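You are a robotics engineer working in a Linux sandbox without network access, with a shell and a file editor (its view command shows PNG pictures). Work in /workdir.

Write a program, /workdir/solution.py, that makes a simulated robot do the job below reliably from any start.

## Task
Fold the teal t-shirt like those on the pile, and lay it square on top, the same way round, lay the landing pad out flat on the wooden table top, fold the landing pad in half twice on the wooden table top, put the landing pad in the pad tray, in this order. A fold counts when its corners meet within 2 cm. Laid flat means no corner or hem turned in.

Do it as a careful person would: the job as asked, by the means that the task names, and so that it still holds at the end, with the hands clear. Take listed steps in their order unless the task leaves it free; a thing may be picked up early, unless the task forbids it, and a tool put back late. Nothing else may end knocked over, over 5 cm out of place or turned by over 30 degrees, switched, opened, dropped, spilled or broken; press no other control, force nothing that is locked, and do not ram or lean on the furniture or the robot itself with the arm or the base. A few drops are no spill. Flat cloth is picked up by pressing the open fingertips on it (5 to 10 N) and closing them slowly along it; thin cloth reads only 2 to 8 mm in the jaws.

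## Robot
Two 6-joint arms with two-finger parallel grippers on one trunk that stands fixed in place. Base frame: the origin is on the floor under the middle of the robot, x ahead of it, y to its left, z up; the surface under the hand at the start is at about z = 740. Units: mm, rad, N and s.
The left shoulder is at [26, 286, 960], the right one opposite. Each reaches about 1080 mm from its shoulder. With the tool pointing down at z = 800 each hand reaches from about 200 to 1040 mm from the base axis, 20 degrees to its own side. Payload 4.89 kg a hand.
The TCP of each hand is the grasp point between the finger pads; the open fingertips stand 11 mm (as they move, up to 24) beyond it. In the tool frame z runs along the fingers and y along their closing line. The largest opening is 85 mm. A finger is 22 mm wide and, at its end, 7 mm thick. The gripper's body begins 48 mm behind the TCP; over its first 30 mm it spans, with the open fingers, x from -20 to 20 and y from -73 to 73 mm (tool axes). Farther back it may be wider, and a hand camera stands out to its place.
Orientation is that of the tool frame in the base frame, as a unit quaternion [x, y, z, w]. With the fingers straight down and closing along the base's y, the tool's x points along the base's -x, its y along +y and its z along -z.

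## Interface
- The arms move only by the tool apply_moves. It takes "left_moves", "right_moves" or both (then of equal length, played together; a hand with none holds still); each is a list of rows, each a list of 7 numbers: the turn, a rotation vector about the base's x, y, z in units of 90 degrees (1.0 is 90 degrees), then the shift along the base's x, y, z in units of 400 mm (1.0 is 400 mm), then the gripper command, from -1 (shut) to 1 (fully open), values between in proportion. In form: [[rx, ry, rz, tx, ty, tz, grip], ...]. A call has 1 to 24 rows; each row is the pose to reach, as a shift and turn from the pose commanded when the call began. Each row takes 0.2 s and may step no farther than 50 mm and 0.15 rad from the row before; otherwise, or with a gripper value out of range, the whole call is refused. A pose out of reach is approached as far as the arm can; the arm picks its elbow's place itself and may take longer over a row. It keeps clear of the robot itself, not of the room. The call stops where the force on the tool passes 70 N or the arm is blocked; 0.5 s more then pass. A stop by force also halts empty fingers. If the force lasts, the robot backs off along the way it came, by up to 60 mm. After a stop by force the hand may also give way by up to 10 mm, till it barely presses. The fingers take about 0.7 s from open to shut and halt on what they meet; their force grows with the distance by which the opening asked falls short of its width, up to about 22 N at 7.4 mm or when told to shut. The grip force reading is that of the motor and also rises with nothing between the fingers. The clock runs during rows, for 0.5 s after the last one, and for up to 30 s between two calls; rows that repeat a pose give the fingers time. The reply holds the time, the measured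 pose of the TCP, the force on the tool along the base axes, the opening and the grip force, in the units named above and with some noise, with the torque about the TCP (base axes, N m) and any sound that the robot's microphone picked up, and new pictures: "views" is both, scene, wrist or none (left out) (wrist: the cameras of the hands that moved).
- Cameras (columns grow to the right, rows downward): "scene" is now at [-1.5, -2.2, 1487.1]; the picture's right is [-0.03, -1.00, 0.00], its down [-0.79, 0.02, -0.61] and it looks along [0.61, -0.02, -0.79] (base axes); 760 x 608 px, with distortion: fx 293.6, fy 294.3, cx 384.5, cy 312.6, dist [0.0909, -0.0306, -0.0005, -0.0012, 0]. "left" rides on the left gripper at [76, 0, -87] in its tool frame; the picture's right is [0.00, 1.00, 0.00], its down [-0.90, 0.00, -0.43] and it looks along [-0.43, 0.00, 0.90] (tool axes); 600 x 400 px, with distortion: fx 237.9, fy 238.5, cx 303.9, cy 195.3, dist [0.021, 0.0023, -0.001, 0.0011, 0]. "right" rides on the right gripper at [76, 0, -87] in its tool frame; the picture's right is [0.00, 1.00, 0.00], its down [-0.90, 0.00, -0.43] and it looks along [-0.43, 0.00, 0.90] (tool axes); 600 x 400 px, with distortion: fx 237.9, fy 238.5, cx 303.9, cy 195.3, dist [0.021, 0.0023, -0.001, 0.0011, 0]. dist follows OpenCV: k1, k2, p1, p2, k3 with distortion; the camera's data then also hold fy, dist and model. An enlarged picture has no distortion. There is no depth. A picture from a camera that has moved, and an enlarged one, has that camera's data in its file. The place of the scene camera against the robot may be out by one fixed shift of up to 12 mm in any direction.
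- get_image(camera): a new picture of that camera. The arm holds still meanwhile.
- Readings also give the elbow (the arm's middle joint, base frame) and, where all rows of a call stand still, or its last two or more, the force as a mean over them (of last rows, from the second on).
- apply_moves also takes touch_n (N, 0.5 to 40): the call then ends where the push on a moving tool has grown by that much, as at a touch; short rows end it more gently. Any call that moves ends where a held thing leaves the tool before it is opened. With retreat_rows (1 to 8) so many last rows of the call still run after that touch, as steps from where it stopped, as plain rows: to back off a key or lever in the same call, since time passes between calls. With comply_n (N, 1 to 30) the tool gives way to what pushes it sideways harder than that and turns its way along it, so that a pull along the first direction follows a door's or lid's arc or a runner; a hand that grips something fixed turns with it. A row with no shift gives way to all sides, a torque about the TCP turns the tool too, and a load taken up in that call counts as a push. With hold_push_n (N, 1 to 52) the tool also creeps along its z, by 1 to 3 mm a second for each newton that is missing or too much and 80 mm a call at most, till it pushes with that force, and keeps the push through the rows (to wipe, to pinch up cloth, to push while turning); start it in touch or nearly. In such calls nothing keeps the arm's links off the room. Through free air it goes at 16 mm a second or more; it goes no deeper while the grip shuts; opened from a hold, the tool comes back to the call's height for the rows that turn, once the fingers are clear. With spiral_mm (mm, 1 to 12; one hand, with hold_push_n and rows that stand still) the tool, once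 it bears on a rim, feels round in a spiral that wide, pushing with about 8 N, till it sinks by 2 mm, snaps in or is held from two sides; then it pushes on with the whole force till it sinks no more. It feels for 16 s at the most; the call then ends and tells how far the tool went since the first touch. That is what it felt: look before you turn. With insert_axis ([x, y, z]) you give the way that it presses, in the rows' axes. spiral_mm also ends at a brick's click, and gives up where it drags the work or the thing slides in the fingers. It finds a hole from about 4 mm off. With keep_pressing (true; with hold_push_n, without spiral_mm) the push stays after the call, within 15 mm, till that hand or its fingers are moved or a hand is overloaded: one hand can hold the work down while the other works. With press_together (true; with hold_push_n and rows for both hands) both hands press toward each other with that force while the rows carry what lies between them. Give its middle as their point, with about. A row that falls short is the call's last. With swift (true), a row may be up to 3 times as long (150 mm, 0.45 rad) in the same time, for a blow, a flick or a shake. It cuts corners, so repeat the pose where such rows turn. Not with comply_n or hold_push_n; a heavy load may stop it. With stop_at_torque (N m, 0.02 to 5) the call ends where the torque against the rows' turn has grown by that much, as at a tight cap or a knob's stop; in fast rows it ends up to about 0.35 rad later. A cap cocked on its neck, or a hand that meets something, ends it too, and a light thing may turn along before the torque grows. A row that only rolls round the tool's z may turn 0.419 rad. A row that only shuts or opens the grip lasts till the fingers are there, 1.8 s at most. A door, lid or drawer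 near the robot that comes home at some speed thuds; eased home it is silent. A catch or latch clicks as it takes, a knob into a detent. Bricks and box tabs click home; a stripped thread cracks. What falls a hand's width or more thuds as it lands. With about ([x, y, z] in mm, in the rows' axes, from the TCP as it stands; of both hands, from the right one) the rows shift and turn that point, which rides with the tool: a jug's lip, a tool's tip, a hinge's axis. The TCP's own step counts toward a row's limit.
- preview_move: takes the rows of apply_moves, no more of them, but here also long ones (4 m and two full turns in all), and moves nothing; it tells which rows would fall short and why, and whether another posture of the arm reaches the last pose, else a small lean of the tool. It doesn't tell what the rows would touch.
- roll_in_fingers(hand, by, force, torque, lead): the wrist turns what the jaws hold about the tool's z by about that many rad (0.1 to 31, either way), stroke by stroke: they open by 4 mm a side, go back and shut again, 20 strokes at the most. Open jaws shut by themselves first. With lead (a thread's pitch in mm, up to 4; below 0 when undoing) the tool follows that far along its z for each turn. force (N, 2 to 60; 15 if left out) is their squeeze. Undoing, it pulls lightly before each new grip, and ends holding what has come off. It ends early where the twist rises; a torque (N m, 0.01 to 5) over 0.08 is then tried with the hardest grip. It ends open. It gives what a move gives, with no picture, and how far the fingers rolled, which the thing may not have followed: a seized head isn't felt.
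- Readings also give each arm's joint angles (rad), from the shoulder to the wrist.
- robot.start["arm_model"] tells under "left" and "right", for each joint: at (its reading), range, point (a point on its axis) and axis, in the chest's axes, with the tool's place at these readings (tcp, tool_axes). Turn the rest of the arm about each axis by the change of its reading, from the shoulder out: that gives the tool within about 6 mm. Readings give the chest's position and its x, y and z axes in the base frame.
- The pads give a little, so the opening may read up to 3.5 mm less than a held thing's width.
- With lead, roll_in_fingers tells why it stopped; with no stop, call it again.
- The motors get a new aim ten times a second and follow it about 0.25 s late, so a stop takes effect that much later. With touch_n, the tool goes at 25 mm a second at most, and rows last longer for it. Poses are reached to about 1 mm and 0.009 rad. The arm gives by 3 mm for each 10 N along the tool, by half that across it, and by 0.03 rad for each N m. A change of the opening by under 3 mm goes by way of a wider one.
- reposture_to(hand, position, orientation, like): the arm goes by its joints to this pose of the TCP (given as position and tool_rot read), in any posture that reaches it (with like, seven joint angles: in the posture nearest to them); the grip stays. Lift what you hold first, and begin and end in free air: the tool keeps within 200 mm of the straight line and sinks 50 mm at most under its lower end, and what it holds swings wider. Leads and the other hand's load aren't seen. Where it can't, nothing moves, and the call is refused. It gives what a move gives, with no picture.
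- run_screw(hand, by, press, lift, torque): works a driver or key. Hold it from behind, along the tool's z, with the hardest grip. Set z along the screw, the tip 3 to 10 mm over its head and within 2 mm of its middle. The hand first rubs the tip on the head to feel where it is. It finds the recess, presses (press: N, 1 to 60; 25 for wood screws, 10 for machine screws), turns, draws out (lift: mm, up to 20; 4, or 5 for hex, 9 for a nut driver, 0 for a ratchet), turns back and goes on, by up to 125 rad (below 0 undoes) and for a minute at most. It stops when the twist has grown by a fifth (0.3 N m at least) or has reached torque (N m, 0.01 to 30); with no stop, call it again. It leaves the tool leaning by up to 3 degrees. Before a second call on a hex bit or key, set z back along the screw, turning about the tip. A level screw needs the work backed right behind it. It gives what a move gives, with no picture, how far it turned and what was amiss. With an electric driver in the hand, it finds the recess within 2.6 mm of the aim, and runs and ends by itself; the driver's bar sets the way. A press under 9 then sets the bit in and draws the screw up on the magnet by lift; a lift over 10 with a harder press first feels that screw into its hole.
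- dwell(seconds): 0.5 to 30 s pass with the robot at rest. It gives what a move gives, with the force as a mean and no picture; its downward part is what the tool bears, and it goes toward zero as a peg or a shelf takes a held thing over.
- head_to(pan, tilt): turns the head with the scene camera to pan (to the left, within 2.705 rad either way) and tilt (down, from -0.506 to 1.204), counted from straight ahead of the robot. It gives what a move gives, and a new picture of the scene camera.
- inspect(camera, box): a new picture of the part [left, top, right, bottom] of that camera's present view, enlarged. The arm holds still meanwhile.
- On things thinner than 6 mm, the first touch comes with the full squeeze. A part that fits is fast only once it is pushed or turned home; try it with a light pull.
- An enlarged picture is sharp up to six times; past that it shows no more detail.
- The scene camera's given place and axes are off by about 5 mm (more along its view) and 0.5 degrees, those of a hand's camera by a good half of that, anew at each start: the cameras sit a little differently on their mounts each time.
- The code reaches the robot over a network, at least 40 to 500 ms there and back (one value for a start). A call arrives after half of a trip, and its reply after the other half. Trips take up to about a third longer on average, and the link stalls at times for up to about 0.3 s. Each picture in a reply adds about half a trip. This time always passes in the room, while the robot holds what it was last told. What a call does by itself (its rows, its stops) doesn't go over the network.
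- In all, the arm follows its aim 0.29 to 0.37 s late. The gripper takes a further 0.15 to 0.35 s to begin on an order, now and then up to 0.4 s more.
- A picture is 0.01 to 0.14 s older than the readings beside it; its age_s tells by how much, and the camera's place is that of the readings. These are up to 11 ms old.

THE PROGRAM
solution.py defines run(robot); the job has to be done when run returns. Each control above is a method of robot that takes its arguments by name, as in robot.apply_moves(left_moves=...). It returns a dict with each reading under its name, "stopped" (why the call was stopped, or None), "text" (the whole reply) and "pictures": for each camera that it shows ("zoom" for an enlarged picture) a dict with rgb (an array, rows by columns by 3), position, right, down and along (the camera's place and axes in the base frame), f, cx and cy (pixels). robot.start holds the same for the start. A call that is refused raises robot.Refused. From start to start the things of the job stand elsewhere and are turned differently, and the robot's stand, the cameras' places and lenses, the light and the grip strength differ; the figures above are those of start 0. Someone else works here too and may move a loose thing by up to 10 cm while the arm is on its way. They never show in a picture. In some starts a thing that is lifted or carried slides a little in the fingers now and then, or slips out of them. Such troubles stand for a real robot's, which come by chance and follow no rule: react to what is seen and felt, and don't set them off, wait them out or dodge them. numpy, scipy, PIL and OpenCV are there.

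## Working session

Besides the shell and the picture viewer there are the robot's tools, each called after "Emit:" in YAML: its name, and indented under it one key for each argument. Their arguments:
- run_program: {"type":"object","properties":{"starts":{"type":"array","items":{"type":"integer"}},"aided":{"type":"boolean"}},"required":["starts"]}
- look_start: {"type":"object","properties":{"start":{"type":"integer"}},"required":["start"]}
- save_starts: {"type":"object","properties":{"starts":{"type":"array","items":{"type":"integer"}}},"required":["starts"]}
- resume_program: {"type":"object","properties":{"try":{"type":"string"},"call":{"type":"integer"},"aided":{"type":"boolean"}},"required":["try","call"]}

Start 0 reads:
time_s: 0.0
left_position: [537.5, 159.1, 1047.7]
left_tool_rot: [0.0, 1.0, 0.0, 0.0]
left_wrist_force: [-0.3, 0.9, 0.2]
left_torque: [0.02, 0.02, -0.01]
left_opening: 85.3
left_grip_force: 0.1
left_joint angles: [0.251, 0.11, 0.0, 1.7, 1.81, 1.571, 0.251]
left_elbow: [103.2, 403.2, 1385.3]
right_position: [600.2, -417.7, 1041.9]
right_tool_rot: [0.0, 1.0, 0.0, 0.0]
right_wrist_force: [-0.9, 0.5, -0.1]
right_torque: [0.03, 0.0, 0.01]
right_opening: 85.1
right_grip_force: 0.0
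right_joint angles: [-0.246, 0.103, 0.0, 1.723, 1.826, 1.571, -0.246]
right_elbow: [100.3, -424.7, 1383.0]
chest position: [0.0, -0.2, 960.2]
chest axes: [[1.0, 0.0, 0.0], [0.0, 1.0, 0.0], [0.0, 0.0, 1.0]]
head pan, tilt: [-0.026, 0.909]
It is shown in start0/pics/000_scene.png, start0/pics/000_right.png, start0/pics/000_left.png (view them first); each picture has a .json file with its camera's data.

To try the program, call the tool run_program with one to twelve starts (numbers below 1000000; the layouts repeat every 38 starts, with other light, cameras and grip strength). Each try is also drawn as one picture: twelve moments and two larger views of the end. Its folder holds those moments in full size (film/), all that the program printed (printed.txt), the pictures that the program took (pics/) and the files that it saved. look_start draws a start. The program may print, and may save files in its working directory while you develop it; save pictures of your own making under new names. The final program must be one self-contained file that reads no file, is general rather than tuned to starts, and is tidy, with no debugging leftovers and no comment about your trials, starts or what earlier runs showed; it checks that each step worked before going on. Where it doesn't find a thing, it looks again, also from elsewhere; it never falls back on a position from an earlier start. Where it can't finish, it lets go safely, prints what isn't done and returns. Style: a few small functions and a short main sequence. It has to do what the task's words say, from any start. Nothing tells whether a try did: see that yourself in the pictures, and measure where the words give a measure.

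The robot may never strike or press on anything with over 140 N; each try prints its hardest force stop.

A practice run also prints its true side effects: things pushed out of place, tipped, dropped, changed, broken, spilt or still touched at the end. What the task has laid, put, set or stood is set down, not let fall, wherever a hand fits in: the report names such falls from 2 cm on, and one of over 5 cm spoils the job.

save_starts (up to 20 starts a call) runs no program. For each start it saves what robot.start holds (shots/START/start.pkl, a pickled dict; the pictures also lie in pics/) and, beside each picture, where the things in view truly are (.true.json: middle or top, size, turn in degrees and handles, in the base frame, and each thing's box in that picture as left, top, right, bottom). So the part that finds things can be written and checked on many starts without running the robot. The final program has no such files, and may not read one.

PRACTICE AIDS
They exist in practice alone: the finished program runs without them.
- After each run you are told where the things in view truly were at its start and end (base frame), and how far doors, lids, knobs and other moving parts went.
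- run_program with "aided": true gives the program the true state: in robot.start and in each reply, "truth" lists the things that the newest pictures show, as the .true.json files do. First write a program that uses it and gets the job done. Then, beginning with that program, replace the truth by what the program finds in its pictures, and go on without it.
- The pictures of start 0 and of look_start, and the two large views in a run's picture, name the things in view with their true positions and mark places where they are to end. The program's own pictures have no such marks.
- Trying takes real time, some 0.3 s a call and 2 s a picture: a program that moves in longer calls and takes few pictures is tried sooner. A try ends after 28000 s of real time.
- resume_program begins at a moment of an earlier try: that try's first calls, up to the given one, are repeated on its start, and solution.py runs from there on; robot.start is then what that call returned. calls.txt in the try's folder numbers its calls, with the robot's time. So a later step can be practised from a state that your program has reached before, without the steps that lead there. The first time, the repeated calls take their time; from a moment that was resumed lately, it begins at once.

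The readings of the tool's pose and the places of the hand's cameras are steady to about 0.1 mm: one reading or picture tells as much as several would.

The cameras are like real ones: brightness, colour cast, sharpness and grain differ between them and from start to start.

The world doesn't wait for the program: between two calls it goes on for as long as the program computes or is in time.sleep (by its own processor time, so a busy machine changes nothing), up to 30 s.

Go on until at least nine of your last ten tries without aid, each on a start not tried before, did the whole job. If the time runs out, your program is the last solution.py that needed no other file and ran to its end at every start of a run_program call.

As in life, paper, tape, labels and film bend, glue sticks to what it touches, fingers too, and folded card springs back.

```bash
cd /workdir; ls -laR . | head -50; cat start0/pics/*.json; nproc; free -g; python3 -c "import cv2, numpy, scipy; print(cv2.__version__, numpy.__version__, scipy.__version__)"
```

```text
.:
total 16
drwxr-xr-x  4 agent agent 4096 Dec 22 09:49 .
drwxr-xr-x 22 root  root  4096 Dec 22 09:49 ..
drwxr-xr-x  2 agent agent 4096 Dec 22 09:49 pics
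drwxr-xr-x  3 agent agent 4096 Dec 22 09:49 start0

./pics:
total 8
drwxr-xr-x 2 agent agent 4096 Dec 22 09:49 .
drwxr-xr-x 4 agent agent 4096 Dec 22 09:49 ..

./start0:
total 12
drwxr-xr-x 3 agent agent 4096 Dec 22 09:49 .
drwxr-xr-x 4 agent agent 4096 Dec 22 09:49 ..
drwxr-xr-x 2 agent agent 4096 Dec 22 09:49 pics

./start0/pics:
total 1084
drwxr-xr-x 2 agent agent   4096 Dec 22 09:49 .
drwxr-xr-x 3 agent agent   4096 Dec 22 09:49 ..
-rw-r--r-- 1 agent agent    269 Jan  1  1970 000_left.json
-rw-r--r-- 1 agent agent 262813 Jan  1  1970 000_left.png
-rw-r--r-- 1 agent agent    267 Jan  1  1970 000_right.json
-rw-r--r-- 1 agent agent 302555 Jan  1  1970 000_right.png
-rw-r--r-- 1 agent agent    274 Jan  1  1970 000_scene.json
-rw-r--r-- 1 agent agent 516542 Jan  1  1970 000_scene.png
{"position": [461.5, 159.3, 1134.1], "right": [0.0005, 1.0, -0.0004], "down": [0.903, -0.0003, 0.4298], "along": [0.4298, -0.0004, -0.903], "f": 237.9, "cx": 303.9, "cy": 195.3, "fy": 238.5, "dist": [0.021, 0.0023, -0.001, 0.0011, 0], "model": "radial", "age_s": 0.035}{"position": [523.4, -417.3, 1128.6], "right": [0.0007, 1.0, 0.0004], "down": [0.9032, -0.0008, 0.4294], "along": [0.4294, 0.0, -0.9032], "f": 237.9, "cx": 303.9, "cy": 195.3, "fy": 238.5, "dist": [0.021, 0.0023, -0.001, 0.0011, 0], "model": "radial", "age_s": 0.044}{"position": [-1.5, -2.2, 1487.1], "right": [-0.0258, -0.9997, 0.0], "down": [-0.7887, 0.0204, -0.6145], "along": [0.6143, -0.0159, -0.789], "f": 293.6, "cx": 384.5, "cy": 312.6, "fy": 294.3, "dist": [0.0909, -0.0306, -0.0005, -0.0012, 0], "model": "radial", "age_s": 0.052}2
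               total        used        free      shared  buff/cache   available
Mem:               3           0           3           0           0           3
Swap:              0           0           0
4.12.0 2.3.5 1.16.1
```

View /workdir/start0/pics/000_scene.png

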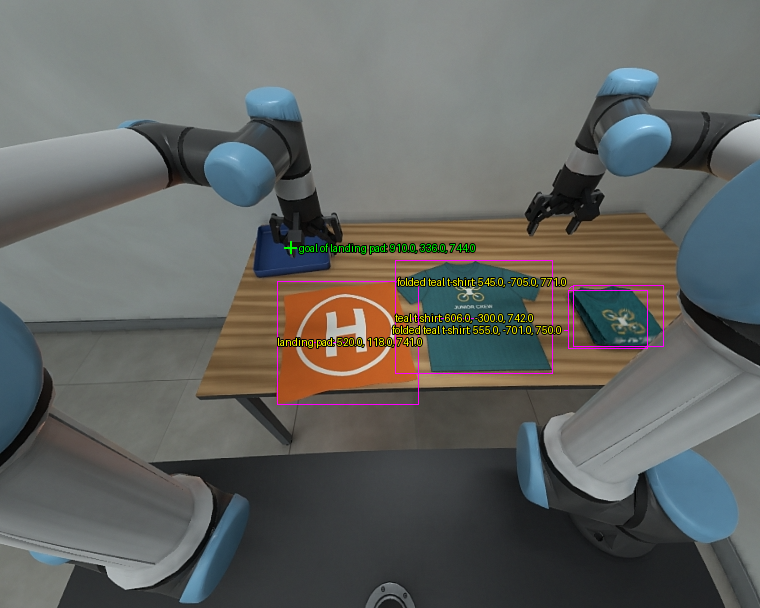

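View /workdir/start0/pics/000_left.png

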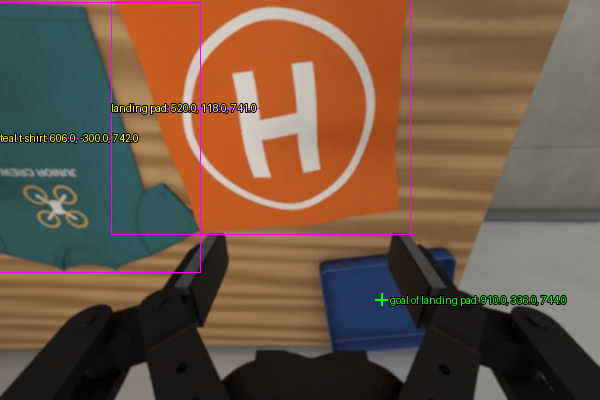

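View /workdir/start0/pics/000_right.png

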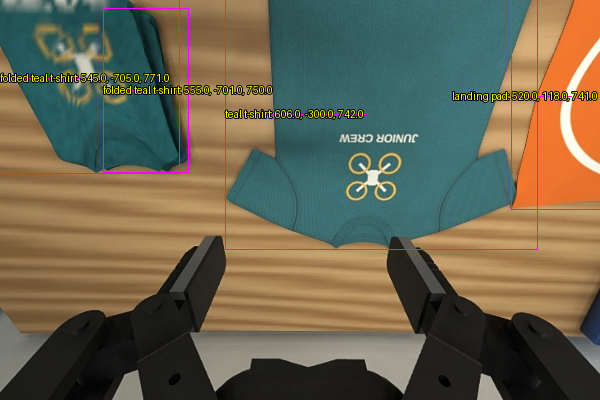

